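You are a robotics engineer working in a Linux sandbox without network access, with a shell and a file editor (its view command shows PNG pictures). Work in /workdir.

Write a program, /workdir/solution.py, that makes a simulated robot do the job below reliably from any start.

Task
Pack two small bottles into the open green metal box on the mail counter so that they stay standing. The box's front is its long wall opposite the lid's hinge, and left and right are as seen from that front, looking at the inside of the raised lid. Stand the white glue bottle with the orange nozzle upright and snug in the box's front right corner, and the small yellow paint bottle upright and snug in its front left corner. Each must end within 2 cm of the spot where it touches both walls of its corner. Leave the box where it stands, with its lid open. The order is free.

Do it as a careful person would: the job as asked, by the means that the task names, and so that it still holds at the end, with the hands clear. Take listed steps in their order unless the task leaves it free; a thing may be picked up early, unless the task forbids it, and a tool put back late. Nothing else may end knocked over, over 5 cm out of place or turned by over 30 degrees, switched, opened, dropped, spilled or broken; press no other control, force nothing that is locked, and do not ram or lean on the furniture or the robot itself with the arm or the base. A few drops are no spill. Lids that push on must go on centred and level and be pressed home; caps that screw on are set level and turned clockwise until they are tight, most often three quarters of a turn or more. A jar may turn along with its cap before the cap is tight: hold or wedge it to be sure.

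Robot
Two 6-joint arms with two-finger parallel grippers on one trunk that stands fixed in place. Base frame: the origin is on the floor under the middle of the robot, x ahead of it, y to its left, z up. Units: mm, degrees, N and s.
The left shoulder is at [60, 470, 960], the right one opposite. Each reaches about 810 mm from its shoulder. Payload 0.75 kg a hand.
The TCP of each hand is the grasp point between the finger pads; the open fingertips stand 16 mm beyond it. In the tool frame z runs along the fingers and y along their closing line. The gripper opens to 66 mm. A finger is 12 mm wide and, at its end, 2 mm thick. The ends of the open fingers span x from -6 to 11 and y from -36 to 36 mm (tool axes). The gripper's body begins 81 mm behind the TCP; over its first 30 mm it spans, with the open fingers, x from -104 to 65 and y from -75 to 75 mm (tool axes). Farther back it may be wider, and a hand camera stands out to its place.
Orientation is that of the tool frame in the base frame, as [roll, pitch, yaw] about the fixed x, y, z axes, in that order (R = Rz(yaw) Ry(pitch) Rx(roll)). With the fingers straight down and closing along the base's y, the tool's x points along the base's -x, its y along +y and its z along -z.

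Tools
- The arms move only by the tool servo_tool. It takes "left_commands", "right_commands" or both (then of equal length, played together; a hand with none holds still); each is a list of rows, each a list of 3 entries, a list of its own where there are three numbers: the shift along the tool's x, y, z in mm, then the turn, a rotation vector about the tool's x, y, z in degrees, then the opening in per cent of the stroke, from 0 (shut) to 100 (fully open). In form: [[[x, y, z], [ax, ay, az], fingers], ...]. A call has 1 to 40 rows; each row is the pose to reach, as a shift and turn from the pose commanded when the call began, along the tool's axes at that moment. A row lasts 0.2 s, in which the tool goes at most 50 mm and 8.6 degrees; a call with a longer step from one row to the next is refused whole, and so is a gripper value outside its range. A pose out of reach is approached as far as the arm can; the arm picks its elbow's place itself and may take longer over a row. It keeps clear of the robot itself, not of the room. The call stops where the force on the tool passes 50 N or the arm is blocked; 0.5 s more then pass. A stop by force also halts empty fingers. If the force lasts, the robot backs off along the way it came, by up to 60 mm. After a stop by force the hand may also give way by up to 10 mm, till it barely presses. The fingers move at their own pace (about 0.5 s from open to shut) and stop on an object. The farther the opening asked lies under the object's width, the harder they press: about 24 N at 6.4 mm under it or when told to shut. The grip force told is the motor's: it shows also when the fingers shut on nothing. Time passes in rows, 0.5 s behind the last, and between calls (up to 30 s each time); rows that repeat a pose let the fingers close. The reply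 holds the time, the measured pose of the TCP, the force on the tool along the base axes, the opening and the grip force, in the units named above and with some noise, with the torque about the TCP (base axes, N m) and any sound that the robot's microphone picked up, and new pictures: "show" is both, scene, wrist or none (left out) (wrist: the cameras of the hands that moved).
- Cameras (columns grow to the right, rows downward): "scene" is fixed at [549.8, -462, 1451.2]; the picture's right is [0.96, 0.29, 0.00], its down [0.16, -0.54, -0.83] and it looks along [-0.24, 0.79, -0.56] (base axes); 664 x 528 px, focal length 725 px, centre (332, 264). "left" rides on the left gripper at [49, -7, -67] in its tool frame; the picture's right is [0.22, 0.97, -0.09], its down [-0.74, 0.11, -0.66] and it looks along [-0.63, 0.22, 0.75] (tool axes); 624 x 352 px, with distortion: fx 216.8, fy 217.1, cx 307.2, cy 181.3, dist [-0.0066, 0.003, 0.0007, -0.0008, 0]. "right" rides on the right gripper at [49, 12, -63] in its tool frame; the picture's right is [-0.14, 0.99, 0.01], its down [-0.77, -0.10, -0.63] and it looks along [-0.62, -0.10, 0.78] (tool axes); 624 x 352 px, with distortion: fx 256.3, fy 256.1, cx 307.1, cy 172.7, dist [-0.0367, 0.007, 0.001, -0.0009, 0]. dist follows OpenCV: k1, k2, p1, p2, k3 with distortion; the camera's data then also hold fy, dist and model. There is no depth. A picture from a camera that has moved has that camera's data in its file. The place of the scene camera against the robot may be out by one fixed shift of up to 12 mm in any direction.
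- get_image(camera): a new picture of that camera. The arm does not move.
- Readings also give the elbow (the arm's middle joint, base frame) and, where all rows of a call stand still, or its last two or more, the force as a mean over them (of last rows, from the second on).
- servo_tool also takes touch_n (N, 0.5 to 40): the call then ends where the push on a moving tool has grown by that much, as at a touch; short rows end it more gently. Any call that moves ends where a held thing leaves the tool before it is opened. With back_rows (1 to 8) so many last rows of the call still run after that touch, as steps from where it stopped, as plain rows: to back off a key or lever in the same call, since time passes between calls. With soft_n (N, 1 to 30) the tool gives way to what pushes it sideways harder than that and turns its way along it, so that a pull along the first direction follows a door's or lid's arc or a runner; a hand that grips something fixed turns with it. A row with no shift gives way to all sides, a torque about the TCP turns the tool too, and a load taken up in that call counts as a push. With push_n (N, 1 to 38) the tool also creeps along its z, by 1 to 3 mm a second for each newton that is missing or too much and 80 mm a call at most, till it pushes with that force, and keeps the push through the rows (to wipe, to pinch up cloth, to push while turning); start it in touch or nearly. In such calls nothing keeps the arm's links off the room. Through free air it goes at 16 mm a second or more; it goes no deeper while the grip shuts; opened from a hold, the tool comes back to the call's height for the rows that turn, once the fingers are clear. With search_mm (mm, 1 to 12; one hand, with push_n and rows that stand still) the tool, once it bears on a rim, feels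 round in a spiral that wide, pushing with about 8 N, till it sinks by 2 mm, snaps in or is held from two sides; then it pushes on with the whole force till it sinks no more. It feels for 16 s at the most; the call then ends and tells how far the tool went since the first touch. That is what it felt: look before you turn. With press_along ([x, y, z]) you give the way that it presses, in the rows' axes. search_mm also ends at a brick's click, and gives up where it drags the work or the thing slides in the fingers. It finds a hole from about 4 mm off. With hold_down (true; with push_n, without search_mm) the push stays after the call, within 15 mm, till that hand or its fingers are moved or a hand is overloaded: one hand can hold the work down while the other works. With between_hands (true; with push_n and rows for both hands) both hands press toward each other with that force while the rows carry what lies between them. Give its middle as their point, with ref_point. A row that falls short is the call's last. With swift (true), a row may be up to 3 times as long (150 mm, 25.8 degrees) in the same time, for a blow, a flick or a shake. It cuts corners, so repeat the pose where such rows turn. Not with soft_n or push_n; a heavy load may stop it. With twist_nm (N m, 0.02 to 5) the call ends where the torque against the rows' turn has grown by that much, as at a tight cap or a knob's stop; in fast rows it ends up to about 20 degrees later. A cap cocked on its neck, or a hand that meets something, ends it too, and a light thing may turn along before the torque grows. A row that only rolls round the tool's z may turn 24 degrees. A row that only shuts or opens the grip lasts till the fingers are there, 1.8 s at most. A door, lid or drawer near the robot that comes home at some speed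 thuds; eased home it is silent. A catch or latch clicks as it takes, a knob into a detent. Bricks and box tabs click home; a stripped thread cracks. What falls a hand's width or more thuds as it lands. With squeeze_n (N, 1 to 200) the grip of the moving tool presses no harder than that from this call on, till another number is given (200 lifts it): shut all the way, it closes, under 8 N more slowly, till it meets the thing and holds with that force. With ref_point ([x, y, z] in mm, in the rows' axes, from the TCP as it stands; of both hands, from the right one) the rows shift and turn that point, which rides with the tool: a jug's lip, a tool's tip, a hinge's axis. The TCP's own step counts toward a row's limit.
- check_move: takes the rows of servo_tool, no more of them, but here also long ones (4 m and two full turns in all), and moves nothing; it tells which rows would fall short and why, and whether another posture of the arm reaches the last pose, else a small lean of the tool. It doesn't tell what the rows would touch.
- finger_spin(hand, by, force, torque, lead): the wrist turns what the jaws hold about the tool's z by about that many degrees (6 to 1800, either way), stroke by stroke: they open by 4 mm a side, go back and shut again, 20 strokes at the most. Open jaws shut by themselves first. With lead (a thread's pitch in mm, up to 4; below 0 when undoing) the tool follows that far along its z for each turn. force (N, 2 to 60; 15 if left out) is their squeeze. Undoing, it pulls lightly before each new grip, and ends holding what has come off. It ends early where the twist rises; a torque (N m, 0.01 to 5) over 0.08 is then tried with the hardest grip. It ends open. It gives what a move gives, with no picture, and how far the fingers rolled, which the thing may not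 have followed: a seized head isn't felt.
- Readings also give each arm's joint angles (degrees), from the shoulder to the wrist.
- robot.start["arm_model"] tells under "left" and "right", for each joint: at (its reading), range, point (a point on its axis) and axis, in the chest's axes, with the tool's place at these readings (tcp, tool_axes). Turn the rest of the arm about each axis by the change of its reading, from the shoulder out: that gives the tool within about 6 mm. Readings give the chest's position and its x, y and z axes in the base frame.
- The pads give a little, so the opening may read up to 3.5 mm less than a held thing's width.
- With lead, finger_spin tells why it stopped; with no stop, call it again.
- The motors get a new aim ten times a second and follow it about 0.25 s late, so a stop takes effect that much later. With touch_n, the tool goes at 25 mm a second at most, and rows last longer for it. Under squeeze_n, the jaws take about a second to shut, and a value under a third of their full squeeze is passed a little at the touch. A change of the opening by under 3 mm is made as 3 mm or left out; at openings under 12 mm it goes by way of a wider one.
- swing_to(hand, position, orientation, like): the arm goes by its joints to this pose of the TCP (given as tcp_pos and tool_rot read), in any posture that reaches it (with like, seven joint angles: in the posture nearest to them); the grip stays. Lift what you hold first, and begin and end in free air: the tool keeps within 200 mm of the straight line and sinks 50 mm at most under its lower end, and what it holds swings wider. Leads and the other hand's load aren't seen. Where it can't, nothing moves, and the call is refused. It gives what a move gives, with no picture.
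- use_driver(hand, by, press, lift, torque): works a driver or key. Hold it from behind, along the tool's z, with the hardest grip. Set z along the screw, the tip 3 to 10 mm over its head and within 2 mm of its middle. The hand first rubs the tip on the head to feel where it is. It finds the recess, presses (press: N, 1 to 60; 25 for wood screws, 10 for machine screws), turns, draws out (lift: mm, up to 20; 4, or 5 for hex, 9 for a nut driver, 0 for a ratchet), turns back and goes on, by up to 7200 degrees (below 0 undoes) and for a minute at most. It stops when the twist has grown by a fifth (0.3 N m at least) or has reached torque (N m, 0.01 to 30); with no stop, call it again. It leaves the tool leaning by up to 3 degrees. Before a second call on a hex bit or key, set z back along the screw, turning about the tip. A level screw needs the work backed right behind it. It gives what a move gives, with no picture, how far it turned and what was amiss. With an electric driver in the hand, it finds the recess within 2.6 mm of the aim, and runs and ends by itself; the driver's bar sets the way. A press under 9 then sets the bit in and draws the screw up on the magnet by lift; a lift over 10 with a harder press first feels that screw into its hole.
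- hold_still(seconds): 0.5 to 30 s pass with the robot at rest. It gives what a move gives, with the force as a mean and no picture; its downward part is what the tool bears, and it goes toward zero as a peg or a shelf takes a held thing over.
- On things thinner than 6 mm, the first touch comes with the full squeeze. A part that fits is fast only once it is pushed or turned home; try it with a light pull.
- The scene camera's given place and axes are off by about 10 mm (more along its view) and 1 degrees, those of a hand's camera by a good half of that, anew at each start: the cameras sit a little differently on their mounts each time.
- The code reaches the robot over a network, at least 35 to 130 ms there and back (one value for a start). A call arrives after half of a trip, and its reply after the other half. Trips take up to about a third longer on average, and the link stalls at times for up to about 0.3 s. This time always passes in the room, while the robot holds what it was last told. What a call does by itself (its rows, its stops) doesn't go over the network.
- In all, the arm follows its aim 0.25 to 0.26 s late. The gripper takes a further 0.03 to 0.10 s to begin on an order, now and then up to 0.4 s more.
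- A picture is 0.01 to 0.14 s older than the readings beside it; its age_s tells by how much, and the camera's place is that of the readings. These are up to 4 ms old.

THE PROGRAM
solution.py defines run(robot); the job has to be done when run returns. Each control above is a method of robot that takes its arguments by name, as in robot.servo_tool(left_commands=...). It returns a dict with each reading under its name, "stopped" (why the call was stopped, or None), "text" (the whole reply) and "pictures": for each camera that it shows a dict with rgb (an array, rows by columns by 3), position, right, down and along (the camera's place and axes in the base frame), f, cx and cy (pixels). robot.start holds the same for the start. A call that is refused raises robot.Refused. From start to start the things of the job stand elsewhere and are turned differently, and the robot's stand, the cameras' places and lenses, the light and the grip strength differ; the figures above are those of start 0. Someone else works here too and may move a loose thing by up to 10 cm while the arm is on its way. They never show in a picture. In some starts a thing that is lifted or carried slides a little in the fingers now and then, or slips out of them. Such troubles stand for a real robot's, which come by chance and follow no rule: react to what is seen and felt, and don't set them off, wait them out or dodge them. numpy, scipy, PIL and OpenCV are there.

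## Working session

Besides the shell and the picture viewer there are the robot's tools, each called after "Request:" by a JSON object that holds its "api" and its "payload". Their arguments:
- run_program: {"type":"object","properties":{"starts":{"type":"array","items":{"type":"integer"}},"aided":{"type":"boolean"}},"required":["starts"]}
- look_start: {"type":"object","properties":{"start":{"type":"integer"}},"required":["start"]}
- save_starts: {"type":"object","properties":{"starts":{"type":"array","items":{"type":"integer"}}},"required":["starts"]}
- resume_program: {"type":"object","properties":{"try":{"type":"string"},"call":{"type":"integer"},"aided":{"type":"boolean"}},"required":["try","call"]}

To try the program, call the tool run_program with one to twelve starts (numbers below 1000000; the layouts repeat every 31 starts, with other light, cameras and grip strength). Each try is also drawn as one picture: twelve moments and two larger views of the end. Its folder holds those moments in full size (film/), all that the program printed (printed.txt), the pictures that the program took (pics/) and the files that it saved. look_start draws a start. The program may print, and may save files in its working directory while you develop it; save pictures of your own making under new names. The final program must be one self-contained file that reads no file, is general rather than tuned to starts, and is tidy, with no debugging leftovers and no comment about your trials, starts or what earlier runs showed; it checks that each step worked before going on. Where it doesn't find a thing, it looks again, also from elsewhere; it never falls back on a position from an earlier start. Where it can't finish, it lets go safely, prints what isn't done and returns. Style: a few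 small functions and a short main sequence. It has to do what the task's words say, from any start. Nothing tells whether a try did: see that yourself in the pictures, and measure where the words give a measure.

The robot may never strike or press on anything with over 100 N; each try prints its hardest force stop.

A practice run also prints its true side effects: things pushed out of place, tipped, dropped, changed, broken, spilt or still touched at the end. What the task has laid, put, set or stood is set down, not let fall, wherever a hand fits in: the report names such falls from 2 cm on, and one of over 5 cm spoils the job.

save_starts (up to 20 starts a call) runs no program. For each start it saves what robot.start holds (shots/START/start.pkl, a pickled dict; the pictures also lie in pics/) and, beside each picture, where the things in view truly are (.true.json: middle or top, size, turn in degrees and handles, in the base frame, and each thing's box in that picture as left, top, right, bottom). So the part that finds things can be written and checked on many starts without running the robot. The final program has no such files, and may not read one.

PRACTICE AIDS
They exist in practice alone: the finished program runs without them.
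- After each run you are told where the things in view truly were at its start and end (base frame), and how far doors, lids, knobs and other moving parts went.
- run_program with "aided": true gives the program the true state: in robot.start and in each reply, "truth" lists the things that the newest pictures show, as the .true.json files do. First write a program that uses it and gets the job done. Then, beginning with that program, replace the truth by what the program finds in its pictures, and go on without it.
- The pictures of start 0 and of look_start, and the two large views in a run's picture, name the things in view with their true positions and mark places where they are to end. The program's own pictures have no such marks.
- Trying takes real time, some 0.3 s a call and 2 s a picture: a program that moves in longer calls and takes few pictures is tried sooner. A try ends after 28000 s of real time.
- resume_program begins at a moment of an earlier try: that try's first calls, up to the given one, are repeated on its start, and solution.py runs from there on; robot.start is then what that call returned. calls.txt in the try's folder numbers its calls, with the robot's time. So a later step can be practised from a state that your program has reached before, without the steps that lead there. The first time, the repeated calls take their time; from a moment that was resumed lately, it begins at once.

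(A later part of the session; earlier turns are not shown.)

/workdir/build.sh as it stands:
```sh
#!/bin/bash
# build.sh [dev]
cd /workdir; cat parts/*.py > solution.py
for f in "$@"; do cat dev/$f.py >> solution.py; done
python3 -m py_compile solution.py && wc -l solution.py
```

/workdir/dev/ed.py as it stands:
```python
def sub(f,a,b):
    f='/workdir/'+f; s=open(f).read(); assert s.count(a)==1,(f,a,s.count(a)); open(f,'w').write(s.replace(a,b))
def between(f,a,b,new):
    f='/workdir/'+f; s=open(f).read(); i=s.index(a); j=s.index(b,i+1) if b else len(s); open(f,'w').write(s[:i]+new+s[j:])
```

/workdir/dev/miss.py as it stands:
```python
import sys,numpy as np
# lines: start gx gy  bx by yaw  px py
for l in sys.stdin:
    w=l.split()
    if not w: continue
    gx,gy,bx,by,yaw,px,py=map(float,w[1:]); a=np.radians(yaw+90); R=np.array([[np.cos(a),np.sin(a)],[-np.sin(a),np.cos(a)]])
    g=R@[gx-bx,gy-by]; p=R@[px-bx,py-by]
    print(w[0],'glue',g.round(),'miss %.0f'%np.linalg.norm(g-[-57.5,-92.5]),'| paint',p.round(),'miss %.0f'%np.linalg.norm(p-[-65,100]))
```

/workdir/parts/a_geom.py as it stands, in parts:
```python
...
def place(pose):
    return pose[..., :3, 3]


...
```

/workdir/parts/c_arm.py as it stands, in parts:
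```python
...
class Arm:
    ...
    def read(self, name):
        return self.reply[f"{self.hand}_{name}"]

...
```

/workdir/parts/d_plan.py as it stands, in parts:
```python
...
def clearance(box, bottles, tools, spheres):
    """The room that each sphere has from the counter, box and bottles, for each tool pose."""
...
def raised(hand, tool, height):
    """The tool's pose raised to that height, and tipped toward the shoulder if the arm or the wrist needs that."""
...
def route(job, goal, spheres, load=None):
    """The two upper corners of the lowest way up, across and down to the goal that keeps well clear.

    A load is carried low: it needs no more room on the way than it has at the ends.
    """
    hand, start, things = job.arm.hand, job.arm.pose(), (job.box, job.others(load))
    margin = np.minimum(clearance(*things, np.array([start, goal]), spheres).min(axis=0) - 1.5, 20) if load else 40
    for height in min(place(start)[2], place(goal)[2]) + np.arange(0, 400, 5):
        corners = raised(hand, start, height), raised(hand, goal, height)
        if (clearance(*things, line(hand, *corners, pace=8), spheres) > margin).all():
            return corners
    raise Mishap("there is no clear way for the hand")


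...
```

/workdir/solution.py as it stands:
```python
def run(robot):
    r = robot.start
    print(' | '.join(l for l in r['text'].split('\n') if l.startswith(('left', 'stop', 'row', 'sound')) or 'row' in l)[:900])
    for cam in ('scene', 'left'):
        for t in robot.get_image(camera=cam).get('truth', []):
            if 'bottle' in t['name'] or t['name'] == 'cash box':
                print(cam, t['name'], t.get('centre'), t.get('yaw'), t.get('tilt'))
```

Request:
{"api": "resume_program", "payload": {"try": "038_start247", "call": 74, "aided": true}}

```text
start 247: the program ran to its end; ended at 105 s after 2 calls; force stops 0; side effects: acrylic paint bottle is still touched; picture: runs/039_start247/film.png
truly, at the start (base frame, mm): glue bottle middle [573.0, -89.0, 927.0], turned 132.0 degrees; cash box inside top [581.0, 137.0, 860.0], turned -96.0 degrees; acrylic paint bottle middle [537.0, -154.0, 906.0], turned -51.0 degrees; invoice middle [546.0, -734.0, 857.0], its own corners [[423.0, -862.0, 857.0], [638.0, -885.0, 857.0], [668.0, -607.0, 857.0], [453.0, -584.0, 857.0]], 100% lying open; label maker print key middle [485.0, -530.0, 884.0], slid to -0.0 (shut 0.0, open 3.0); label maker P key middle [526.0, -546.0, 884.0], slid to -0.0 (shut 0.0, open 3.0); label maker clear key middle [493.0, -512.0, 884.0], slid to -0.0 (shut 0.0, open 3.0); cash box middle [581.0, 137.0, 892.0], turned -96.0 degrees; label maker L key middle [511.0, -528.0, 884.0], slid to -0.0 (shut 0.0, open 3.0); label maker O key middle [532.0, -529.0, 884.0], slid to -0.0 (shut 0.0, open 3.0); label maker K key middle [518.0, -511.0, 884.0], slid to -0.0 (shut 0.0, open 3.0); label maker M key middle [504.0, -493.0, 884.0], slid to -0.0 (shut 0.0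, open 3.0); label maker I key middle [539.0, -513.0, 884.0], slid to -0.0 (shut 0.0, open 3.0); label maker J key middle [524.0, -495.0, 884.0], slid to -0.0 (shut 0.0, open 3.0); label maker N key middle [510.0, -477.0, 884.0], slid to -0.0 (shut 0.0, open 3.0); label maker U key middle [545.0, -497.0, 884.0], slid to -0.0 (shut 0.0, open 3.0)
truly, at the end (base frame, mm): glue bottle middle [573.0, -89.0, 927.0], turned 132.0 degrees; cash box inside top [581.0, 137.0, 860.0], turned -96.0 degrees; acrylic paint bottle middle [516.0, -24.0, 974.0], turned -46.0 degrees; cash box middle [581.0, 137.0, 892.0], turned -96.0 degrees; cash box lid middle [694.0, 125.0, 1010.0], turned to 105.0 degrees (shut 0.0, open 105.0); sticker pack middle [648.0, -220.0, 858.0], turned -115.0 degrees; laminator switch middle [834.0, 27.0, 938.0], slid to 0.0 (shut 0.0, open 16.0); label maker print key middle [485.0, -530.0, 884.0], slid to -0.0 (shut 0.0, open 3.0); label maker clear key middle [493.0, -512.0, 884.0], slid to -0.0 (shut 0.0, open 3.0); label maker M key middle [504.0, -493.0, 884.0], slid to -0.0 (shut 0.0, open 3.0); label maker L key middle [511.0, -528.0, 884.0], slid to -0.0 (shut 0.0, open 3.0); label maker N key middle [510.0, -477.0, 884.0], slid to -0.0 (shut 0.0, open 3.0); label maker K key middle [518.0, -511.0, 884.0], slid to -0.0 (shut 0.0, open 3.0); label maker P key middle [526.0, -546.0, 884.0], slid to -0.0 (shut 0.0, open 3.0); label maker J key middle [524.0, -495.0, 884.0], slid to -0.0 (shut 0.0, open 3.0); label maker B key middle [517.0, -461.0, 884.0], slid to -0.0 (shut 0.0, open 3.0)
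truly, parts that move: label maker print key slides from 0 (shut) to 3 (open) mm: -0 at the start, -0 to -0 on the way, -0 at the end; label maker P key slides from 0 (shut) to 3 (open) mm: -0 at the start, -0 to -0 on the way, -0 at the end; label maker clear key slides from 0 (shut) to 3 (open) mm: -0 at the start, -0 to -0 on the way, -0 at the end; label maker L key slides from 0 (shut) to 3 (open) mm: -0 at the start, -0 to -0 on the way, -0 at the end; label maker O key slides from 0 (shut) to 3 (open) mm: -0 at the start, -0 to -0 on the way, -0 at the end; label maker K key slides from 0 (shut) to 3 (open) mm: -0 at the start, -0 to -0 on the way, -0 at the end; label maker M key slides from 0 (shut) to 3 (open) mm: -0 at the start, -0 to -0 on the way, -0 at the end; label maker I key slides from 0 (shut) to 3 (open) mm: -0 at the start, -0 to -0 on the way, -0 at the end
left_tcp_pos: [512.5, -17.9, 1033.2] | left_tool_rot: [-177.8, 41.5, 135.7] | left_contact_force: [3.3, -3.8, -7.3] | left_wrist_torque: [0.08, -0.06, 0.02] | left_finger_gap: 22.1 | left_grasp_force: 31.5 | left_joint angles: [47.1, 38.8, 0.0, 46.2, 0.4, 53.6, 1.8] | left_elbow: [220.0, 297.9, 1157.1] | left joints allow a turn about the tool's z of: [170.0, -170.0]
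scene glue bottle [573.0, -89.0, 927.0] 132.0 0
scene acrylic paint bottle [516.0, -24.0, 974.0] -46.0 3
scene cash box [581.0, 137.0, 892.0] -96.0 0
left glue bottle [573.0, -89.0, 927.0] 132.0 0
left acrylic paint bottle [516.0, -24.0, 974.0] -46.0 3
left cash box [581.0, 137.0, 892.0] -96.0 0
```

```bash
cd /workdir && ./build.sh; grep -n -A14 "^def route" old/parts7/d_plan.py; cat dev/spy.py; ls runs/036_start212; sed -n 1,80p runs/036_start212/out.txt | cut -c1-200; cat dev/z.py | head -30
```

```text
1108 solution.py
166:def route(job, goal, spheres, load=None):
167-    """The two upper corners of the lowest way up, across and down to the goal that keeps well clear."""
168-    hand, start = job.arm.hand, job.arm.pose()
169-    for height in min(place(start)[2], place(goal)[2]) + np.arange(0, 400, 5):
170-        corners = raised(hand, start, height), raised(hand, goal, height)
171-        room = clearance(job.box, job.others(load), line(hand, *corners, pace=8), spheres).min()
172-        if room > (20 if load else 40):
173-            return corners
174-    raise Mishap("there is no clear way for the hand")
175-
176-
177-def viewpoint(arm, target):
178-    """A tool pose, above all that is on the counter, from which the hand's camera sees a point of it."""
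179-    slopes = np.arange(25, 66, 2.0)
180-    distances = 300 / np.cos(np.radians(slopes))


# ---- dev logging
import pickle, traceback, time
_L=[]; _T={}; _out=[]; _S=[]; _state={}
def _p(*a): _out.append(f"{_state.get('clock',0):6.1f} c{_state.get('n',0)} "+' '.join(str(x) for x in a))
def _r(v,d=0): return '['+' '.join(f'{x:.{d}f}' for x in np.ravel(v))+']'
class _Spy:
    def __init__(s,r): s.r=r; s.start=r.start; s.Refused=r.Refused; s.note(r.start)
    def note(s,x):
        _state['seen']=[t['name'] for t in x.get('truth',[])]
        for t in x.get('truth',[]): _T[t['name']]=t
        if 'clock' in x: _state['clock']=x['clock']
    def __getattr__(s,n):
        def f(**k):
            _state['n']=_state.get('n',0)+1
            x=getattr(s.r,n)(**k); s.note(x)
            if x.get('stopped'): _p('STOP',x['stopped'])
            for l in x['text'].split('\n'):
                if 'sound' in l.lower() or 'heard' in l.lower(): _p('SOUND',l[:120])
            return x
        return f
_TN={'paint bottle':'acrylic paint bottle','glue bottle':'glue bottle'}
def _wrap(name,after):
    f=globals()[name]
    def g(*a,**k):
        try: r=f(*a,**k)
        except Mishap as m:
            if not getattr(m,'told',0): _p('MISHAP in',name,m); m.told=1
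            raise
        after(r,*a,**k); return r
    globals()[name]=g
_bo=best_of
def best_of(results,enough):
    r=list(results); _S.append(max([x[0] for x in r],default=0)); return _bo(r,enough)
def _pic(v):
    if not hasattr(v,'kept'): v.kept={**v.lens,'rgb':cv2.imencode('.png',v.lens['rgb'])[1]}
    return v.kept
def _fb(r,views,box,b,poses,spread,enough):
    _L.append(dict(n=_state['n'],views=[(_pic(v),v.pose) for v in views],box=box,name=b.name,pose=r,before=b.pose,spread=spread,score=_S[-1],truth=dict(_T),tool=_state['job'].arm.pose(),gap=_state['job'].arm.read('finger_gap')))
    if r is None: return _p('   see',b.name[:5],'NONE',f'{_S[-1]:.2f}',len(views))
    e=''
    if _TN[b.name] in _T and 'cash box inside' in _T:
        t=_T['cash box inside']; B=shift(np.array(t['top'])-FLOOR*Z)@turn(Z,t['yaw']+90)
        e='err'+_r(place(B@inv(box)@r@shift(b.height/2*Z))-_T[_TN[b.name]]['centre'])+f"tilt{_T[_TN[b.name]]['tilt']}"
    _p('   see',b.name[:5],_r(place(inv(box)@r)),f'L{lean(r):.0f} {_S[-1]:.2f}',len(views),e)
_wrap('find_bottle',_fb)
def _hs(h): return f'pad{_r(place(h@shift(PAD)))} tilt{180-lean(h):.0f}'
_wrap('plan_transfer',lambda r,job,b,*a:_p('PLAN',b.name,r[0].hand,_hs(r[1]),'to',_r(place(r[2][0]))))
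_wrap('check_hold',lambda r,job,*a:_p('  hold',_hs(job.arm.hold),'gap',job.arm.read('finger_gap'),'off',_r(job.arm.offset,1)))
_wrap('align_arm',lambda r,job,*a:_p('align',job.arm.hand,_r(job.arm.offset,1),'box',_r(place(job.box)),_r(rotation_vector(job.box)[2:],1),f'n{_S[-1]:.0f} fingers{_S[-2]:.0f}'))
_wrap('corner_miss',lambda r,job,b:_p('miss',b.name,f'{r:.1f}'))
for _n in ('pick_up','carry','locate','look_closely','survey','best_grasp','route'): _wrap(_n,lambda *a,**k:0)
_sv=scene_views
def scene_views(job):
    b=job.box; v=_sv(job)
    if job.box is not b: _p('BOX MOVED',_r(place(inv(b)@job.box)))
    return v
_st=Arm.step
def _step(s,goal,pace):
    m=_st(s,goal,pace); _state.get('ms',[]).append(m)
    if m>10: _p('    step',pace,_r(place(s.pose())-place(goal)),'F',_r(s.read('contact_force')))
    return m
Arm.step=_step
_mv=Arm.move
def _move(s,goal,pace=12.0,within=2.0,**k):
    _state['ms']=[]
    try: _mv(s,goal,pace,within,**k)
    finally: _p('     mv',within,*[f'{m:.1f}' for m in _state.pop('ms')],'at',_r(place(inv(_state['job'].box)@s.pose()@(inv(s.hold) if s.holds() and s.hold is not None else shift(PAD)))),'F',_r(s.read('contact_force')))
Arm.move=_move
_lw=Arm.lower; _fo=Arm.follow
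def _follow(s,path):
    z=place(s.pose())[2]; _fo(s,path)
    if 'low' in _state: _state['low'].append(f"{z-place(s.pose())[2]:.1f}/{s.read('contact_force')[2]:.0f}N"+_xy(s))
def _xy(s): return '' if s.hold is None else _r(place(inv(_state['job'].box)@s.pose()@inv(s.hold))).replace(' ',',')
def _lower(s):
    _state['low']=['/'+_xy(s)]
    try: _lw(s)
    finally: _p('  lower',*_state.pop('low'))
Arm.lower=_lower; Arm.follow=_follow
_sf=Arm.set_fingers
def _set(s,o): _sf(s,o); _p('  fingers',round(o),'gap',s.read('finger_gap'),'at',_r(place(inv(_state['job'].box)@s.pose()@shift(PAD))),'q',_r(s.joints()))
Arm.set_fingers=_set
_ji=Job.__init__
def _init(s,r): _ji(s,r); _state['job']=s
Job.__init__=_init
_run=run
def run(robot):
    try: _run(_Spy(robot))
    except Exception: _p(traceback.format_exc()); print('EXC',traceback.format_exc()[-300:])
    _p('end cpu',round(time.process_time()))
    open('out.txt','w').write('\n'.join(_out)+'\n'); pickle.dump(_L,open('log.pkl','wb'))
calls.txt
film
film.png
log.pkl
out.txt
pics
printed.txt
solution.py
  11.5 c8 align left [-0.2 0.1 -0.2 0.5 0.2 -0.6] box [581 177 849] [-0.7] n257 fingers71
  11.5 c8    see paint [-5 -300 1] L0 1.34 1 err[2 -1 2]tilt0
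  11.5 c8    see glue  [47 -223 1] L1 1.88 1 err[4 0 1]tilt0
  11.5 c10    see paint [-5 -300 1] L0 1.34 2 err[2 -1 2]tilt0
  11.5 c10    see glue  [47 -223 1] L1 1.88 2 err[3 0 2]tilt0
  11.5 c10 miss paint bottle 404.8
  11.5 c10 miss paint bottle 404.8
  11.5 c10 PLAN paint bottle right pad[0 0 90] tilt45 to [-51 -175 0]
  22.4 c15 align right [-1.3 -2.9 3.2 4.2 -4.1 -2.7] box [581 177 849] [-0.7] n259 fingers77
  24.9 c16      mv 6 2.3 at [-218 -272 293] F [-10 -12 -12]
  29.1 c17     step 30 [-2 2 -13] F [-0 0 6]
  30.1 c18     step 30 [0 0 -13] F [13 10 -1]
  31.1 c19      mv 6 13.5 13.4 0.6 at [-67 -348 126] F [0 -1 -10]
  32.0 c20      mv 8 0.8 at [-67 -348 127] F [16 11 -1]
  32.0 c22    see paint [-6 -304 2] L1 1.12 2 err[2 -5 2]tilt0
  32.0 c22    see glue  [46 -224 1] L0 2.17 2 err[3 -0 2]tilt0
  32.0 c23    see paint [-11 -308 7] L3 1.31 1 err[-6 -10 8]tilt0
  37.4 c24      mv 4 2.3 at [-30 -323 119] F [-13 -11 -3]
  37.4 c25    see paint [-13 -307 6] L0 0.96 1 err[-6 -7 6]tilt0
  39.6 c26      mv 1.5 1.4 at [-13 -308 96] F [-14 -10 1]
  39.6 c27    see paint [-12 -307 5] L1 0.85 1 err[-4 -7 5]tilt0
  41.0 c28      mv 1.5 0.7 at [-12 -306 94] F [-14 -8 2]
  43.4 c30   fingers 0 gap 22.2 at [-10 -306 95] q [34 -50 70 3 28 -7]
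  45.0 c32    see paint [-14 -304 18] L2 0.79 1 err[-5 -5 3]tilt1
  45.0 c32   hold pad[-1 -0 89] tilt46 gap 22.2 off [-1.1 -2.5 3.5 4.4 -4.2 -2.6]
  46.6 c33      mv 6 0.1 at [-14 -304 18] F [-0 -0 -9]
  49.7 c34      mv 6 4.7 at [-50 -175 25] F [-18 -18 -4]
  49.7 c36    see paint [-51 -174 27] L1 1.06 1 err[-42 124 11]tilt1
  49.7 c36   hold pad[0 0 89] tilt45 gap 22.4 off [-0.9 -2.7 3.6 4.3 -4.1 -2.7]
  52.1 c37      mv 6 0.2 at [-51 -174 27] F [-17 -18 -4]
  53.0 c38      mv 6 3.8 at [-51 -171 22] F [-19 -18 -4]
  53.0 c40    see paint [-52 -172 21] L0 1.08 1 err[-42 127 6]tilt1
  53.0 c40   hold pad[0 0 89] tilt45 gap 22.4 off [-0.9 -2.7 3.7 4.2 -4.1 -2.6]
  55.5 c41      mv 5 1.7 at [-50 -174 14] F [3 3 4]
  55.5 c42    see paint [-50 -173 14] L0 1.09 1 err[-40 125 -2]tilt1
  55.5 c42   hold pad[0 0 89] tilt45 gap 22.4 off [-0.8 -2.8 3.8 4.1 -4.1 -2.6]
  57.3 c43      mv 2.0 1.2 at [-51 -175 6] F [3 2 6]
  60.2 c46   lower /[-51,-175,6] 0.0/10N[-50,-174,6] 0.1/14N[-48,-172,6] -0.1/16N[-47,-171,6]
  62.6 c48   fingers 46 gap 46.4 at [-48 -173 94] q [44 -38 51 7 34 -13]
  65.2 c51    see paint NONE 0.64 2
  65.2 c51    see glue  [46 -224 3] L1 3.10 2 err[2 -1 3]tilt0
  75.0 c57    see paint [-45 -168 2] L1 2.74 2 err[0 -1 2]tilt0
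  75.0 c57    see glue  [46 -224 3] L1 3.18 2 err[2 -1 4]tilt0
  75.0 c57 miss paint bottle 269.2
  75.0 c57 PLAN paint bottle left pad[0 0 90] tilt40 to [-61 96 2]
  80.3 c58      mv 6 0.9 at [-214 -13 285] F [-9 9 -6]
  84.3 c59     step 30 [-1 -0 -16] F [-9 10 0]
  85.3 c60     step 30 [1 -1 -14] F [2 -3 -5]
  86.2 c61      mv 6 15.6 13.8 2.5 at [-98 -117 131] F [3 -5 -7]
  87.2 c62      mv 8 1.5 at [-100 -118 133] F [11 -11 -2]
  87.2 c64    see paint [-45 -168 0] L1 2.32 2 err[0 -0 1]tilt0
  87.2 c64    see glue  [46 -224 3] L1 3.01 2 err[2 -1 4]tilt0
  87.2 c65    see paint [-48 -166 2] L1 1.11 1 err[-2 2 2]tilt0
  94.2 c67      mv 4 6.5 1.3 at [-61 -152 114] F [-13 14 -1]
  94.2 c68    see paint [-48 -167 2] L1 0.78 1 err[-3 1 3]tilt0
  98.2 c71      mv 1.5 2.0 3.0 4.8 at [-49 -166 87] F [18 -18 -1]
  98.2 c72    see paint [-49 -167 2] L0 0.87 1 err[-3 1 2]tilt0
  99.6 c73      mv 1.5 1.5 at [-48 -167 91] F [2 -0 -7]
 102.0 c75   fingers 0 gap 22.2 at [-47 -167 92] q [-44 -41 51 -1 40 2]
 103.3 c77    see paint [-46 -168 21] L1 0.84 1 err[-0 0 21]tilt0
 103.3 c77   hold pad[1 -1 89] tilt39 gap 22.2 off [-0.2 0.3 -0.3 0.5 -0.3 -0.5]
 106.3 c78      mv 6 1.6 at [-45 -169 92] F [1 -2 -8]
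 113.7 c81      mv 6 6.4 6.7 2.5 at [-47 82 93] F [-14 7 -4]
 113.7 c83    see paint [-47 84 91] L1 0.94 1 err[3 251 91]tilt0
 113.7 c83   hold pad[1 -1 89] tilt39 gap 22.2 off [-0.2 0.4 -0.1 0.9 -0.4 -0.4]
 116.0 c84      mv 6 0.2 at [-47 84 91] F [-13 6 -4]
 118.2 c85      mv 6 1.1 at [-48 82 23] F [1 -2 6]
 118.2 c87    see paint [-48 82 22] L0 0.91 1 err[2 250 22]tilt0
 118.2 c87   hold pad[1 -1 89] tilt39 gap 22.2 off [-0.2 0.5 -0.1 0.8 -0.3 -0.4]
 120.4 c88      mv 5 1.7 at [-48 82 15] F [-0 -2 6]
 120.4 c89    see paint [-48 82 15] L0 0.90 1 err[3 250 16]tilt0
 120.4 c89   hold pad[1 -1 89] tilt39 gap 22.2 off [-0.2 0.4 -0.1 0.8 -0.3 -0.4]
 124.1 c91      mv 2.0 3.0 1.8 at [-62 98 10] F [14 -8 -3]
 126.1 c93   lower /[-62,98,10] 4.0/6N[-61,97,6] 1.9/10N[-59,96,4]
 128.9 c95   fingers 46 gap 46.2 at [-59 96 93] q [-23 -70 97 -1 22 2]
 131.4 c98    see paint [-56 98 3] L1 1.37 2 err[-6 265 4]tilt0
 131.4 c98    see glue  [47 -223 2] L1 3.00 2 err[3 -0 3]tilt0
 131.4 c98 miss paint bottle 9.1
 131.4 c98 miss paint bottle 9.1
 131.4 c100    see paint [-56 98 4] L1 1.41 2 err[-6 265 4]tilt0
from ed import *
A,B,C,D,M=['parts/'+x+'.py' for x in ('a_geom','b_vision','c_arm','d_plan','e_main')]
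sub(M,'SNUG = 16.5 ','SNUG = 16.0 ')
sub(M,"# tries a bottle in each round, as one may be in the other's way; the last round only looks","# tries for each bottle in turn, as one may block the other; the last round only looks")
```

```bash
cd /workdir && python3 - <<'E'
import glob,re,numpy as np
for pat in ('runs/021_*','runs/022_*','runs/035_*','runs/036_*'):
    out=[]
    for d in sorted(glob.glob(pat)):
        try: L=open(d+'/out.txt').read().split('\n')
        except: continue
        for i,l in enumerate(L):
            if 'fingers 0 gap' in l:
                mv=[];see=None
                for m in L[i+1:i+14]:
                    if 'fingers' in m or 'MISHAP' in m: break
                    if ' see ' in m and see is None: see=m
                    if ' mv 6 ' in m: mv.append([float(x) for x in re.search(r'at \[(.*?)\]',m).group(1).split()])
                if len(mv)>=2 and mv[0][1]<-120 and mv[1][1]>-120:
                    s=re.search(r'\[(.*?)\]',see)
                    out.append((s.group(1).split()[2] if s else '?',int(mv[0][2]),int(mv[1][2])))
    print(pat,out)
E
```

```text
runs/021_* []
runs/022_* []
runs/035_* [('14', 86, 85), ('23', 97, 98), ('9', 79, 80), ('13', 86, 84), ('21', 90, 91), ('21', 93, 90), ('20', 90, 92), ('10', 82, 81), ('19', 88, 89), ('19', 147, 144), ('72', 208, 99), ('64', 185, 94), ('20', 91, 98)]
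runs/036_* [('21', 92, 93), ('13', 88, 92), ('19', 94, 96), ('18', 88, 93), ('18', 113, 113), ('13', 86, 90), ('11', 86, 79), ('10', 74, 81), ('19', 88, 93), ('18', 96, 99), ('16', 88, 88), ('15', 86, 87), ('20', 93, 92), ('22', 94, 92), ('20', 93, 94), ('12', 84, 85), ('22', 91, 93), ('17', 91, 97), ('17', 114, 116), ('4', 75, 80), ('23', 92, 95), ('20', 93, 96), ('14', 84, 86), ('19', 89, 92)]
```

```bash
cd /workdir && cat > dev/z.py <<'E'
from ed import *
A,B,C,D,M=['parts/'+x+'.py' for x in ('a_geom','b_vision','c_arm','d_plan','e_main')]
sub(D,'''    A load is carried low: it needs no more room on the way than it has at the ends.
''','''    A load is carried low: unless it has to climb, it needs no more room on the way than it has at the ends.
''')
sub(D,'''    margin = np.minimum(clearance(*things, np.array([start, goal]), spheres).min(axis=0) - 1.5, 20) if load else 40
    for height in min(place(start)[2], place(goal)[2]) + np.arange(0, 400, 5):
        corners = raised(hand, start, height), raised(hand, goal, height)
''','''    room_at_ends = clearance(*things, np.array([start, goal]), spheres).min(axis=0) - 1.5
    lower_end, upper_end = sorted([place(start)[2], place(goal)[2]])
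    for height in lower_end + np.arange(0, 400, 5):
        corners = raised(hand, start, height), raised(hand, goal, height)
        margin = np.minimum(room_at_ends + max(height - upper_end, 0), 23) if load else 40
''')
E
cd dev && python3 z.py && cd .. && ./build.sh && grep -n -A18 "^def route" solution.py && python3 dev/tidy.py; cat dev/boxmoves.py | head -30; ./build.sh spy
```

```text
1110 solution.py
754:def route(job, goal, spheres, load=None):
755-    """The two upper corners of the lowest way up, across and down to the goal that keeps well clear.
756-
757-    A load is carried low: unless it has to climb, it needs no more room on the way than it has at the ends.
758-    """
759-    hand, start, things = job.arm.hand, job.arm.pose(), (job.box, job.others(load))
760-    room_at_ends = clearance(*things, np.array([start, goal]), spheres).min(axis=0) - 1.5
761-    lower_end, upper_end = sorted([place(start)[2], place(goal)[2]])
762-    for height in lower_end + np.arange(0, 400, 5):
763-        corners = raised(hand, start, height), raised(hand, goal, height)
764-        margin = np.minimum(room_at_ends + max(height - upper_end, 0), 23) if load else 40
765-        if (clearance(*things, line(hand, *corners, pace=8), spheres) > margin).all():
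766-            return corners
767-    raise Mishap("there is no clear way for the hand")
768-
769-
770-def viewpoint(arm, target):
771-    """A tool pose, above all that is on the counter, from which the hand's camera sees a point of it."""
772-    slopes = np.arange(25, 66, 2.0)
long []
big plan_transfer 25
import sys,pickle,glob,numpy as np
for d in sorted(glob.glob(f'/workdir/runs/{sys.argv[1]}_*')):
    L=pickle.load(open(d+'/log.pkl','rb')); last=None; o=[]
    for e in L:
        t=e['truth'].get('cash box inside')
        if not t: continue
        p=np.r_[t['top'][:2],t['yaw']]
        if last is not None and abs(p-last).max()>1.5: o.append(f"c{n}-{e['n']} {(p-last).astype(int)}")
        last=p; n=e['n']
    print(d.split('/')[-1],*o)
1202 solution.py
```

Request:
{"api": "run_program", "payload": {"starts": [247,187,188,189,190,191], "aided": true}}

```text
start 247: the program ran to its end; ended at 223 s after 152 calls; force stops 0; side effects: none; picture: runs/040_start247/film.png
truly, at the start (base frame, mm): glue bottle middle [573.0, -89.0, 927.0], turned 132.0 degrees; cash box inside top [581.0, 137.0, 860.0], turned -96.0 degrees; acrylic paint bottle middle [537.0, -154.0, 906.0], turned -51.0 degrees; invoice middle [546.0, -734.0, 857.0], its own corners [[423.0, -862.0, 857.0], [638.0, -885.0, 857.0], [668.0, -607.0, 857.0], [453.0, -584.0, 857.0]], 100% lying open; label maker print key middle [485.0, -530.0, 884.0], slid to -0.0 (shut 0.0, open 3.0); label maker P key middle [526.0, -546.0, 884.0], slid to -0.0 (shut 0.0, open 3.0); label maker clear key middle [493.0, -512.0, 884.0], slid to -0.0 (shut 0.0, open 3.0); cash box middle [581.0, 137.0, 892.0], turned -96.0 degrees; label maker L key middle [511.0, -528.0, 884.0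], slid to -0.0 (shut 0.0, open 3.0); label maker O key middle [532.0, -529.0, 884.0], slid to -0.0 (shut 0.0, open 3.0); label maker K key middle [518.0, -511.0, 884.0], slid to -0.0 (shut 0.0, open 3.0); label maker M key middle [504.0, -493.0, 884.0], slid to -0.0 (shut 0.0, open 3.0); label maker I key middle [539.0, -513.0, 884.0], slid to -0.0 (shut 0.0, open 3.0); label maker J key middle [524.0, -495.0, 884.0], slid to -0.0 (shut 0.0, open 3.0); label maker N key middle [510.0, -477.0, 884.0], slid to -0.0 (shut 0.0, open 3.0); label maker U key middle [545.0, -497.0, 884.0], slid to -0.0 (shut 0.0, open 3.0)
truly, at the end (base frame, mm): glue bottle middle [523.0, 62.0, 930.0], turned 144.0 degrees; cash box inside top [581.0, 137.0, 860.0], turned -96.0 degrees; acrylic paint bottle middle [533.0, 240.0, 909.0], turned -24.0 degrees; label maker print key middle [485.0, -530.0, 884.0], slid to -0.0 (shut 0.0, open 3.0); label maker clear key middle [493.0, -512.0, 884.0], slid to -0.0 (shut 0.0, open 3.0); label maker M key middle [504.0, -493.0, 884.0], slid to -0.0 (shut 0.0, open 3.0); label maker L key middle [511.0, -528.0, 884.0], slid to -0.0 (shut 0.0, open 3.0); label maker N key middle [510.0, -477.0, 884.0], slid to -0.0 (shut 0.0, open 3.0); label maker K key middle [518.0, -511.0, 884.0], slid to -0.0 (shut 0.0, open 3.0); label maker P key middle [526.0, -546.0, 884.0], slid to -0.0 (shut 0.0, open 3.0); label maker J key middle [524.0, -495.0, 884.0], slid to -0.0 (shut 0.0, open 3.0); label maker B key middle [517.0, -461.0, 884.0], slid to -0.0 (shut 0.0, open 3.0); label maker O key middle [532.0, -529.0, 884.0], slid to -0.0 (shut 0.0, open 3.0); label maker H key middle [531.0, -479.0, 884.0], slid to -0.0 (shut 0.0, open 3.0); label maker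 V key middle [523.0, -444.0, 884.0], slid to -0.0 (shut 0.0, open 3.0); label maker I key middle [539.0, -513.0, 884.0], slid to -0.0 (shut 0.0, open 3.0)
truly, parts that move: label maker print key slides from 0 (shut) to 3 (open) mm: -0 at the start, -0 to -0 on the way, -0 at the end; label maker P key slides from 0 (shut) to 3 (open) mm: -0 at the start, -0 to -0 on the way, -0 at the end; label maker clear key slides from 0 (shut) to 3 (open) mm: -0 at the start, -0 to -0 on the way, -0 at the end; label maker L key slides from 0 (shut) to 3 (open) mm: -0 at the start, -0 to -0 on the way, -0 at the end; label maker O key slides from 0 (shut) to 3 (open) mm: -0 at the start, -0 to -0 on the way, -0 at the end; label maker K key slides from 0 (shut) to 3 (open) mm: -0 at the start, -0 to -0 on the way, -0 at the end; label maker M key slides from 0 (shut) to 3 (open) mm: -0 at the start, -0 to -0 on the way, -0 at the end; label maker I key slides from 0 (shut) to 3 (open) mm: -0 at the start, -0 to -0 on the way, -0 at the end

start 187: the program ran to its end; ended at 203 s after 134 calls; force stops 0; side effects: none; picture: runs/040_start187/film.png
truly, at the start (base frame, mm): glue bottle middle [573.0, 30.0, 935.0], turned 18.0 degrees; cash box inside top [547.0, 221.0, 867.0], turned -91.0 degrees; acrylic paint bottle middle [528.0, -107.0, 914.0], turned 20.0 degrees; cash box middle [547.0, 221.0, 900.0], turned -91.0 degrees; cash box lid middle [661.0, 219.0, 1018.0], turned to 105.0 degrees (shut 0.0, open 105.0); label maker A key middle [563.0, -337.0, 892.0], slid to -0.0 (shut 0.0, open 3.0); sticker pack middle [646.0, -115.0, 866.0], turned -97.0 degrees; label maker Q key middle [583.0, -331.0, 892.0], slid to -0.0 (shut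 0.0, open 3.0); tape roll middle [553.0, 432.0, 877.0], turned -108.0 degrees; label maker W key middle [582.0, -349.0, 892.0], slid to -0.0 (shut 0.0, open 3.0)
truly, at the end (base frame, mm): glue bottle middle [498.0, 130.0, 938.0], turned 17.0 degrees; cash box inside top [547.0, 221.0, 867.0], turned -91.0 degrees; acrylic paint bottle middle [490.0, 317.0, 917.0], turned 64.0 degrees; label maker M key middle [541.0, -447.0, 892.0], slid to -0.0 (shut 0.0, open 3.0); label maker N key middle [541.0, -430.0, 892.0], slid to -0.0 (shut 0.0, open 3.0); label maker B key middle [541.0, -412.0, 892.0], slid to -0.0 (shut 0.0, open 3.0); outgoing parcel middle [564.0, 670.0, 910.0], turned -87.0 degrees; label maker V key middle [542.0, -395.0, 892.0], slid to -0.0 (shut 0.0, open 3.0); tape roll middle [553.0, 432.0, 877.0], turned -108.0 degrees; label maker H key middle [561.0, -424.0, 892.0], slid to -0.0 (shut 0.0, open 3.0); label maker C key middle [542.0, -377.0, 892.0], slid to -0.0 (shut 0.0, open 3.0); label maker switch middle [524.0, -346.0, 897.0], slid to 0.0 (shut 0.0, open 16.0); label maker G key middle [561.0, -407.0, 892.0], slid to -0.0 (shut 0.0, open 3.0); label maker X key middle [542.0, -360.0, 892.0], slid to -0.0 (shut 0.0, open 3.0); label maker F key middle [562.0, -389.0, 892.0], slid to -0.0 (shut 0.0, open 3.0); label maker Y key middle [581.0, -419.0, 892.0], slid to -0.0 (shut 0.0, open 3.0)
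truly, parts that move: cash box lid turns from 0 (shut) to 105 (open) degrees: 105 at the start, 105 to 105 on the way, 105 at the end; label maker A key slides from 0 (shut) to 3 (open) mm: -0 at the start, -0 to -0 on the way, -0 at the end; label maker Q key slides from 0 (shut) to 3 (open) mm: -0 at the start, -0 to -0 on the way, -0 at the end; label maker W key slides from 0 (shut) to 3 (open) mm: -0 at the start, -0 to -0 on the way, -0 at the end; label maker M key slides from 0 (shut) to 3 (open) mm: -0 at the start, -0 to -0 on the way, -0 at the end; label maker L key slides from 0 (shut) to 3 (open) mm: -0 at the start, -0 to -0 on the way, -0 at the end; label maker P key slides from 0 (shut) to 3 (open) mm: -0 at the start, -0 to -0 on the way, -0 at the end; sealer arm turns from 0 (shut) to 16 (open) degrees: -0 at the start, -0 to -0 on the way, -0 at the end

start 188: the program ran to its end; ended at 212 s after 154 calls; force stops 0; side effects: none; picture: runs/040_start188/film.png
truly, at the start (base frame, mm): glue bottle middle [575.0, -7.0, 920.0], turned -14.0 degrees; cash box inside top [540.0, 233.0, 853.0], turned -90.0 degrees; acrylic paint bottle middle [541.0, -87.0, 899.0], turned -126.0 degrees; cash box middle [540.0, 233.0, 885.0], turned -90.0 degrees; invoice middle [604.0, -637.0, 851.0], its own corners [[497.0, -777.0, 851.0], [712.0, -775.0, 851.0], [711.0, -496.0, 850.0], [495.0, -498.0, 851.0]], 100% lying open; cash box lid middle [654.0, 234.0, 1004.0], turned to 105.0 degrees (shut 0.0, open 105.0); tape roll middle [560.0, 468.0, 862.0], turned -127.0 degrees; label maker C key middle [535.0, -362.0, 878.0], slid to -0.0 (shut 0.0, open 3.0); label maker switch middle [513.0, -333.0, 882.0], slid to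 0.0 (shut 0.0, open 16.0); label maker X key middle [533.0, -344.0, 878.0], slid to -0.0 (shut 0.0, open 3.0); label maker middle [581.0, -388.0, 872.0], turned -83.0 degrees; label maker S key middle [552.0, -336.0, 878.0], slid to -0.0 (shut 0.0, open 3.0)
truly, at the end (base frame, mm): glue bottle middle [493.0, 142.0, 923.0], turned -6.0 degrees; cash box inside top [540.0, 233.0, 853.0], turned -90.0 degrees; acrylic paint bottle middle [487.0, 325.0, 902.0], turned -89.0 degrees; outgoing parcel middle [546.0, 683.0, 895.0], turned -86.0 degrees; label maker B key middle [539.0, -396.0, 878.0], slid to -0.0 (shut 0.0, open 3.0); tape roll middle [560.0, 468.0, 862.0], turned -127.0 degrees; label maker V key middle [537.0, -379.0, 878.0], slid to -0.0 (shut 0.0, open 3.0); label maker switch middle [513.0, -333.0, 882.0], slid to 0.0 (shut 0.0, open 16.0); label maker C key middle [535.0, -362.0, 878.0], slid to -0.0 (shut 0.0, open 3.0); label maker G key middle [558.0, -388.0, 878.0], slid to -0.0 (shut 0.0, open 3.0); label maker X key middle [533.0, -344.0, 878.0], slid to -0.0 (shut 0.0, open 3.0); label maker F key middle [556.0, -371.0, 878.0], slid to -0.0 (shut 0.0, open 3.0); label maker Z key middle [531.0, -327.0, 878.0], slid to -0.0 (shut 0.0, open 3.0); label maker D key middle [554.0, -353.0, 878.0], slid to -0.0 (shut 0.0, open 3.0); label maker S key middle [552.0, -336.0, 878.0], slid to -0.0 (shut 0.0, open 3.0); label maker R key middle [575.0, -362.0, 878.0], slid to -0.0 (shut 0.0, open 3.0)
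truly, parts that move: cash box lid turns from 0 (shut) to 105 (open) degrees: 105 at the start, 105 to 105 on the way, 105 at the end; label maker C key slides from 0 (shut) to 3 (open) mm: -0 at the start, -0 to -0 on the way, -0 at the end; label maker switch slides from 0 (shut) to 16 (open) mm: 0 at the start, 0 to 0 on the way, 0 at the end; label maker X key slides from 0 (shut) to 3 (open) mm: -0 at the start, -0 to -0 on the way, -0 at the end; label maker S key slides from 0 (shut) to 3 (open) mm: -0 at the start, -0 to -0 on the way, -0 at the end; label maker V key slides from 0 (shut) to 3 (open) mm: -0 at the start, -0 to -0 on the way, -0 at the end; label maker H key slides from 0 (shut) to 3 (open) mm: -0 at the start, -0 to -0 on the way, -0 at the end; label maker G key slides from 0 (shut) to 3 (open) mm: -0 at the start, -0 to -0 on the way, -0 at the end

start 189: the program ran to its end; ended at 223 s after 151 calls; force stops 0; side effects: none; picture: runs/040_start189/film.png
truly, at the start (base frame, mm): glue bottle middle [579.0, -96.0, 931.0], turned -90.0 degrees; cash box inside top [602.0, 134.0, 864.0], turned -97.0 degrees; acrylic paint bottle middle [533.0, -177.0, 910.0], turned 171.0 degrees; invoice middle [557.0, -737.0, 861.0], its own corners [[433.0, -862.0, 862.0], [648.0, -888.0, 861.0], [681.0, -611.0, 861.0], [466.0, -585.0, 861.0]], 100% lying open; label maker clear key middle [508.0, -524.0, 888.0], slid to -0.0 (shut 0.0, open 3.0); label maker M key middle [518.0, -504.0, 888.0], slid to -0.0 (shut 0.0, open 3.0); label maker J key middle [539.0, -504.0, 888.0], slid to -0.0 (shut 0.0, open 3.0); label maker N key middle [523.0, -487.0, 888.0], slid to -0.0 (shut 0.0, open 3.0); label maker U key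 middle [560.0, -505.0, 888.0], slid to -0.0 (shut 0.0, open 3.0); label maker H key middle [544.0, -488.0, 888.0], slid to -0.0 (shut 0.0, open 3.0); label maker B key middle [529.0, -470.0, 888.0], slid to -0.0 (shut 0.0, open 3.0); cash box middle [602.0, 134.0, 896.0], turned -97.0 degrees; label maker Y key middle [565.0, -488.0, 888.0], slid to -0.0 (shut 0.0, open 3.0); label maker G key middle [550.0, -471.0, 888.0], slid to -0.0 (shut 0.0, open 3.0); label maker V key middle [534.0, -454.0, 888.0], slid to -0.0 (shut 0.0, open 3.0); label maker T key middle [570.0, -472.0, 888.0], slid to -0.0 (shut 0.0, open 3.0)
truly, at the end (base frame, mm): glue bottle middle [538.0, 59.0, 934.0], turned -87.0 degrees; cash box inside top [602.0, 134.0, 864.0], turned -97.0 degrees; acrylic paint bottle middle [560.0, 238.0, 913.0], turned -169.0 degrees; label maker print key middle [502.0, -542.0, 888.0], slid to -0.0 (shut 0.0, open 3.0); label maker clear key middle [508.0, -524.0, 888.0], slid to -0.0 (shut 0.0, open 3.0); label maker M key middle [518.0, -504.0, 888.0], slid to -0.0 (shut 0.0, open 3.0); label maker N key middle [523.0, -487.0, 888.0], slid to -0.0 (shut 0.0, open 3.0); label maker L key middle [528.0, -538.0, 888.0], slid to -0.0 (shut 0.0, open 3.0); label maker K key middle [533.0, -521.0, 888.0], slid to -0.0 (shut 0.0, open 3.0); label maker B key middle [529.0, -470.0, 888.0], slid to -0.0 (shut 0.0, open 3.0); label maker J key middle [539.0, -504.0, 888.0], slid to -0.0 (shut 0.0, open 3.0); label maker P key middle [543.0, -555.0, 888.0], slid to -0.0 (shut 0.0, open 3.0); label maker V key middle [534.0, -454.0, 888.0], slid to -0.0 (shut 0.0, open 3.0); label maker H key middle [544.0, -488.0, 888.0], slid to -0.0 (shut 0.0, open 3.0);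 label maker O key middle [549.0, -538.0, 888.0], slid to -0.0 (shut 0.0, open 3.0); label maker I key middle [554.0, -521.0, 888.0], slid to -0.0 (shut 0.0, open 3.0)
truly, parts that move: label maker clear key slides from 0 (shut) to 3 (open) mm: -0 at the start, -0 to -0 on the way, -0 at the end; label maker M key slides from 0 (shut) to 3 (open) mm: -0 at the start, -0 to -0 on the way, -0 at the end; label maker J key slides from 0 (shut) to 3 (open) mm: -0 at the start, -0 to -0 on the way, -0 at the end; label maker N key slides from 0 (shut) to 3 (open) mm: -0 at the start, -0 to -0 on the way, -0 at the end; label maker U key slides from 0 (shut) to 3 (open) mm: -0 at the start, -0 to -0 on the way, -0 at the end; label maker H key slides from 0 (shut) to 3 (open) mm: -0 at the start, -0 to -0 on the way, -0 at the end; label maker B key slides from 0 (shut) to 3 (open) mm: -0 at the start, -0 to -0 on the way, -0 at the end; label maker Y key slides from 0 (shut) to 3 (open) mm: -0 at the start, -0 to -0 on the way, -0 at the end

start 190: the program ran to its end; ended at 207 s after 141 calls; force stops 0; side effects: none; picture: runs/040_start190/film.png
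truly, at the start (base frame, mm): glue bottle middle [611.0, -147.0, 937.0], turned -46.0 degrees; cash box inside top [586.0, 86.0, 869.0], turned -90.0 degrees; acrylic paint bottle middle [586.0, -249.0, 916.0], turned -164.0 degrees; cash box middle [586.0, 86.0, 902.0], turned -90.0 degrees; cash box lid middle [699.0, 86.0, 1020.0], turned to 105.0 degrees (shut 0.0, open 105.0)
truly, at the end (base frame, mm): glue bottle middle [535.0, 1.0, 940.0], turned -35.0 degrees; cash box inside top [586.0, 86.0, 869.0], turned -90.0 degrees; acrylic paint bottle middle [528.0, 181.0, 919.0], turned -132.0 degrees; label maker switch middle [578.0, -483.0, 899.0], slid to 0.0 (shut 0.0, open 16.0); label maker Z key middle [595.0, -475.0, 894.0], slid to -0.0 (shut 0.0, open 3.0); label maker X key middle [598.0, -493.0, 894.0], slid to -0.0 (shut 0.0, open 3.0); label maker C key middle [602.0, -510.0, 894.0], slid to -0.0 (shut 0.0, open 3.0); label maker V key middle [605.0, -527.0, 894.0], slid to -0.0 (shut 0.0, open 3.0); label maker B key middle [609.0, -544.0, 894.0], slid to -0.0 (shut 0.0, open 3.0); label maker N key middle [612.0, -561.0, 894.0], slid to -0.0 (shut 0.0, open 3.0); label maker M key middle [616.0, -578.0, 894.0], slid to -0.0 (shut 0.0, open 3.0); label maker A key middle [613.0, -466.0, 894.0], slid to -0.0 (shut 0.0, open 3.0); label maker S key middle [617.0, -483.0, 894.0], slid to -0.0 (shut 0.0, open 3.0); label maker clear key middle [617.0, -601.0, 894.0], slid to -0.0 (shut 0.0, open 3.0); label maker D key middle [620.0, -500.0, 894.0], slid to -0.0 (shut 0.0, open 3.0); label maker F key middle [624.0, -517.0, 894.0], slid to -0.0 (shut 0.0, open 3.0)
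truly, parts that move: cash box lid turns from 0 (shut) to 105 (open) degrees: 105 at the start, 105 to 105 on the way, 105 at the end; label maker switch slides from 0 (shut) to 16 (open) mm: 0 at the start, 0 to 0 on the way, 0 at the end; label maker Z key slides from 0 (shut) to 3 (open) mm: -0 at the start, -0 to -0 on the way, -0 at the end; label maker X key slides from 0 (shut) to 3 (open) mm: -0 at the start, -0 to -0 on the way, -0 at the end; label maker C key slides from 0 (shut) to 3 (open) mm: -0 at the start, -0 to -0 on the way, -0 at the end; label maker V key slides from 0 (shut) to 3 (open) mm: -0 at the start, -0 to -0 on the way, -0 at the end; label maker B key slides from 0 (shut) to 3 (open) mm: -0 at the start, -0 to -0 on the way, -0 at the end; label maker N key slides from 0 (shut) to 3 (open) mm: -0 at the start, -0 to -0 on the way, -0 at the end

start 191: the program ran to its end; ended at 202 s after 138 calls; force stops 0; side effects: none; picture: runs/040_start191/film.png
truly, at the start (base frame, mm): glue bottle middle [590.0, 24.0, 921.0], turned -97.0 degrees; cash box inside top [539.0, 235.0, 854.0], turned -87.0 degrees; acrylic paint bottle middle [549.0, -88.0, 900.0], turned 134.0 degrees; cash box middle [539.0, 235.0, 886.0], turned -87.0 degrees; cash box lid middle [653.0, 240.0, 1005.0], turned to 105.0 degrees (shut 0.0, open 105.0); label maker switch middle [569.0, -322.0, 884.0], slid to 0.0 (shut 0.0, open 16.0); tape roll middle [523.0, 447.0, 863.0], turned -82.0 degrees; sticker pack middle [665.0, -95.0, 853.0], turned -78.0 degrees; label maker Z key middle [587.0, -319.0, 879.0], slid to -0.0 (shut 0.0, open 3.0); label maker A key middle [607.0, -314.0, 879.0], slid to -0.0 (shut 0.0, open 3.0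); note card pack middle [650.0, -217.0, 853.0], turned -84.0 degrees
truly, at the end (base frame, mm): glue bottle middle [497.0, 142.0, 924.0], turned -96.0 degrees; cash box inside top [539.0, 235.0, 854.0], turned -87.0 degrees; acrylic paint bottle middle [477.0, 327.0, 903.0], turned 165.0 degrees; outgoing parcel middle [527.0, 685.0, 896.0], turned -83.0 degrees; tape roll middle [523.0, 447.0, 863.0], turned -82.0 degrees
truly, parts that move: cash box lid turns from 0 (shut) to 105 (open) degrees: 105 at the start, 105 to 105 on the way, 105 at the end; label maker switch slides from 0 (shut) to 16 (open) mm: 0 at the start, 0 to 0 on the way, 0 at the end; label maker Z key slides from 0 (shut) to 3 (open) mm: -0 at the start, -0 to -0 on the way, -0 at the end; label maker A key slides from 0 (shut) to 3 (open) mm: -0 at the start, -0 to -0 on the way, -0 at the end; label maker N key slides from 0 (shut) to 3 (open) mm: -0 at the start, -0 to -0 on the way, -0 at the end; label maker B key slides from 0 (shut) to 3 (open) mm: -0 at the start, -0 to -0 on the way, -0 at the end; label maker J key slides from 0 (shut) to 3 (open) mm: -0 at the start, -0 to -0 on the way, -0 at the end; sealer arm turns from 0 (shut) to 16 (open) degrees: -0 at the start, -0 to -0 on the way, -0 at the end
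```

```bash
cd /workdir; python3 - <<'E'
import glob,re,numpy as np
for d in sorted(glob.glob('runs/040_*')):
    out=[]
    L=open(d+'/out.txt').read().split('\n')
    for i,l in enumerate(L):
        if 'fingers 0 gap' in l:
            mv=[];see=None
            for m in L[i+1:i+14]:
                if 'fingers' in m or 'MISHAP' in m: break
                if ' see ' in m and see is None: see=m
                if ' mv 6 ' in m: mv.append([float(x) for x in re.search(r'at \[(.*?)\]',m).group(1).split()])
            if len(mv)>=2:
                s=re.search(r'\[(.*?)\]',see)
                out.append(('X' if mv[0][1]<-120 and mv[1][1]>-120 else '-',s.group(1).split()[2] if s else '?',int(mv[0][2]),int(mv[1][2])))
    print(d,out,repr(open(d+'/printed.txt').read()[:300]))
E
python3 dev/miss.py <<'E'
247 523 62 581 137 -96 533 240
187 498 130 547 221 -91 490 317
188 493 142 540 233 -90 487 325
189 538 59 602 134 -97 560 238
190 535 1 586 86 -90 528 181
191 497 142 539 235 -87 477 327
E
./build.sh && rm -rf old/parts9 && cp -r parts old/parts9
```

```text
runs/040_start187 [('-', '14', 15, 25), ('X', '16', 101, 96), ('X', '24', 100, 102)] ''
runs/040_start188 [('-', '16', 16, 21), ('X', '21', 100, 98), ('X', '7', 95, 99)] ''
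runs/040_start189 [('-', '18', 147, 147), ('X', '24', 101, 99), ('X', '13', 100, 98)] ''
runs/040_start190 [('X', '14', 116, 117), ('-', '14', 15, 28), ('X', '7', 99, 102)] ''
runs/040_start191 [('-', '14', 14, 20), ('X', '24', 101, 101), ('X', '28', 97, 97)] ''
runs/040_start247 [('-', '20', 116, 117), ('X', '18', 93, 103), ('X', '9', 102, 102)] ''
247 glue [-50. -81.] miss 14 | paint [-59.  97.] miss 7
187 glue [-47. -92.] miss 10 | paint [-59.  95.] miss 8
188 glue [-47. -91.] miss 11 | paint [-53.  92.] miss 14
189 glue [-54. -82.] miss 11 | paint [-54.  98.] miss 11
190 glue [-51. -85.] miss 10 | paint [-58.  95.] miss 9
191 glue [-47. -91.] miss 11 | paint [-57.  95.] miss 9
1110 solution.py
```

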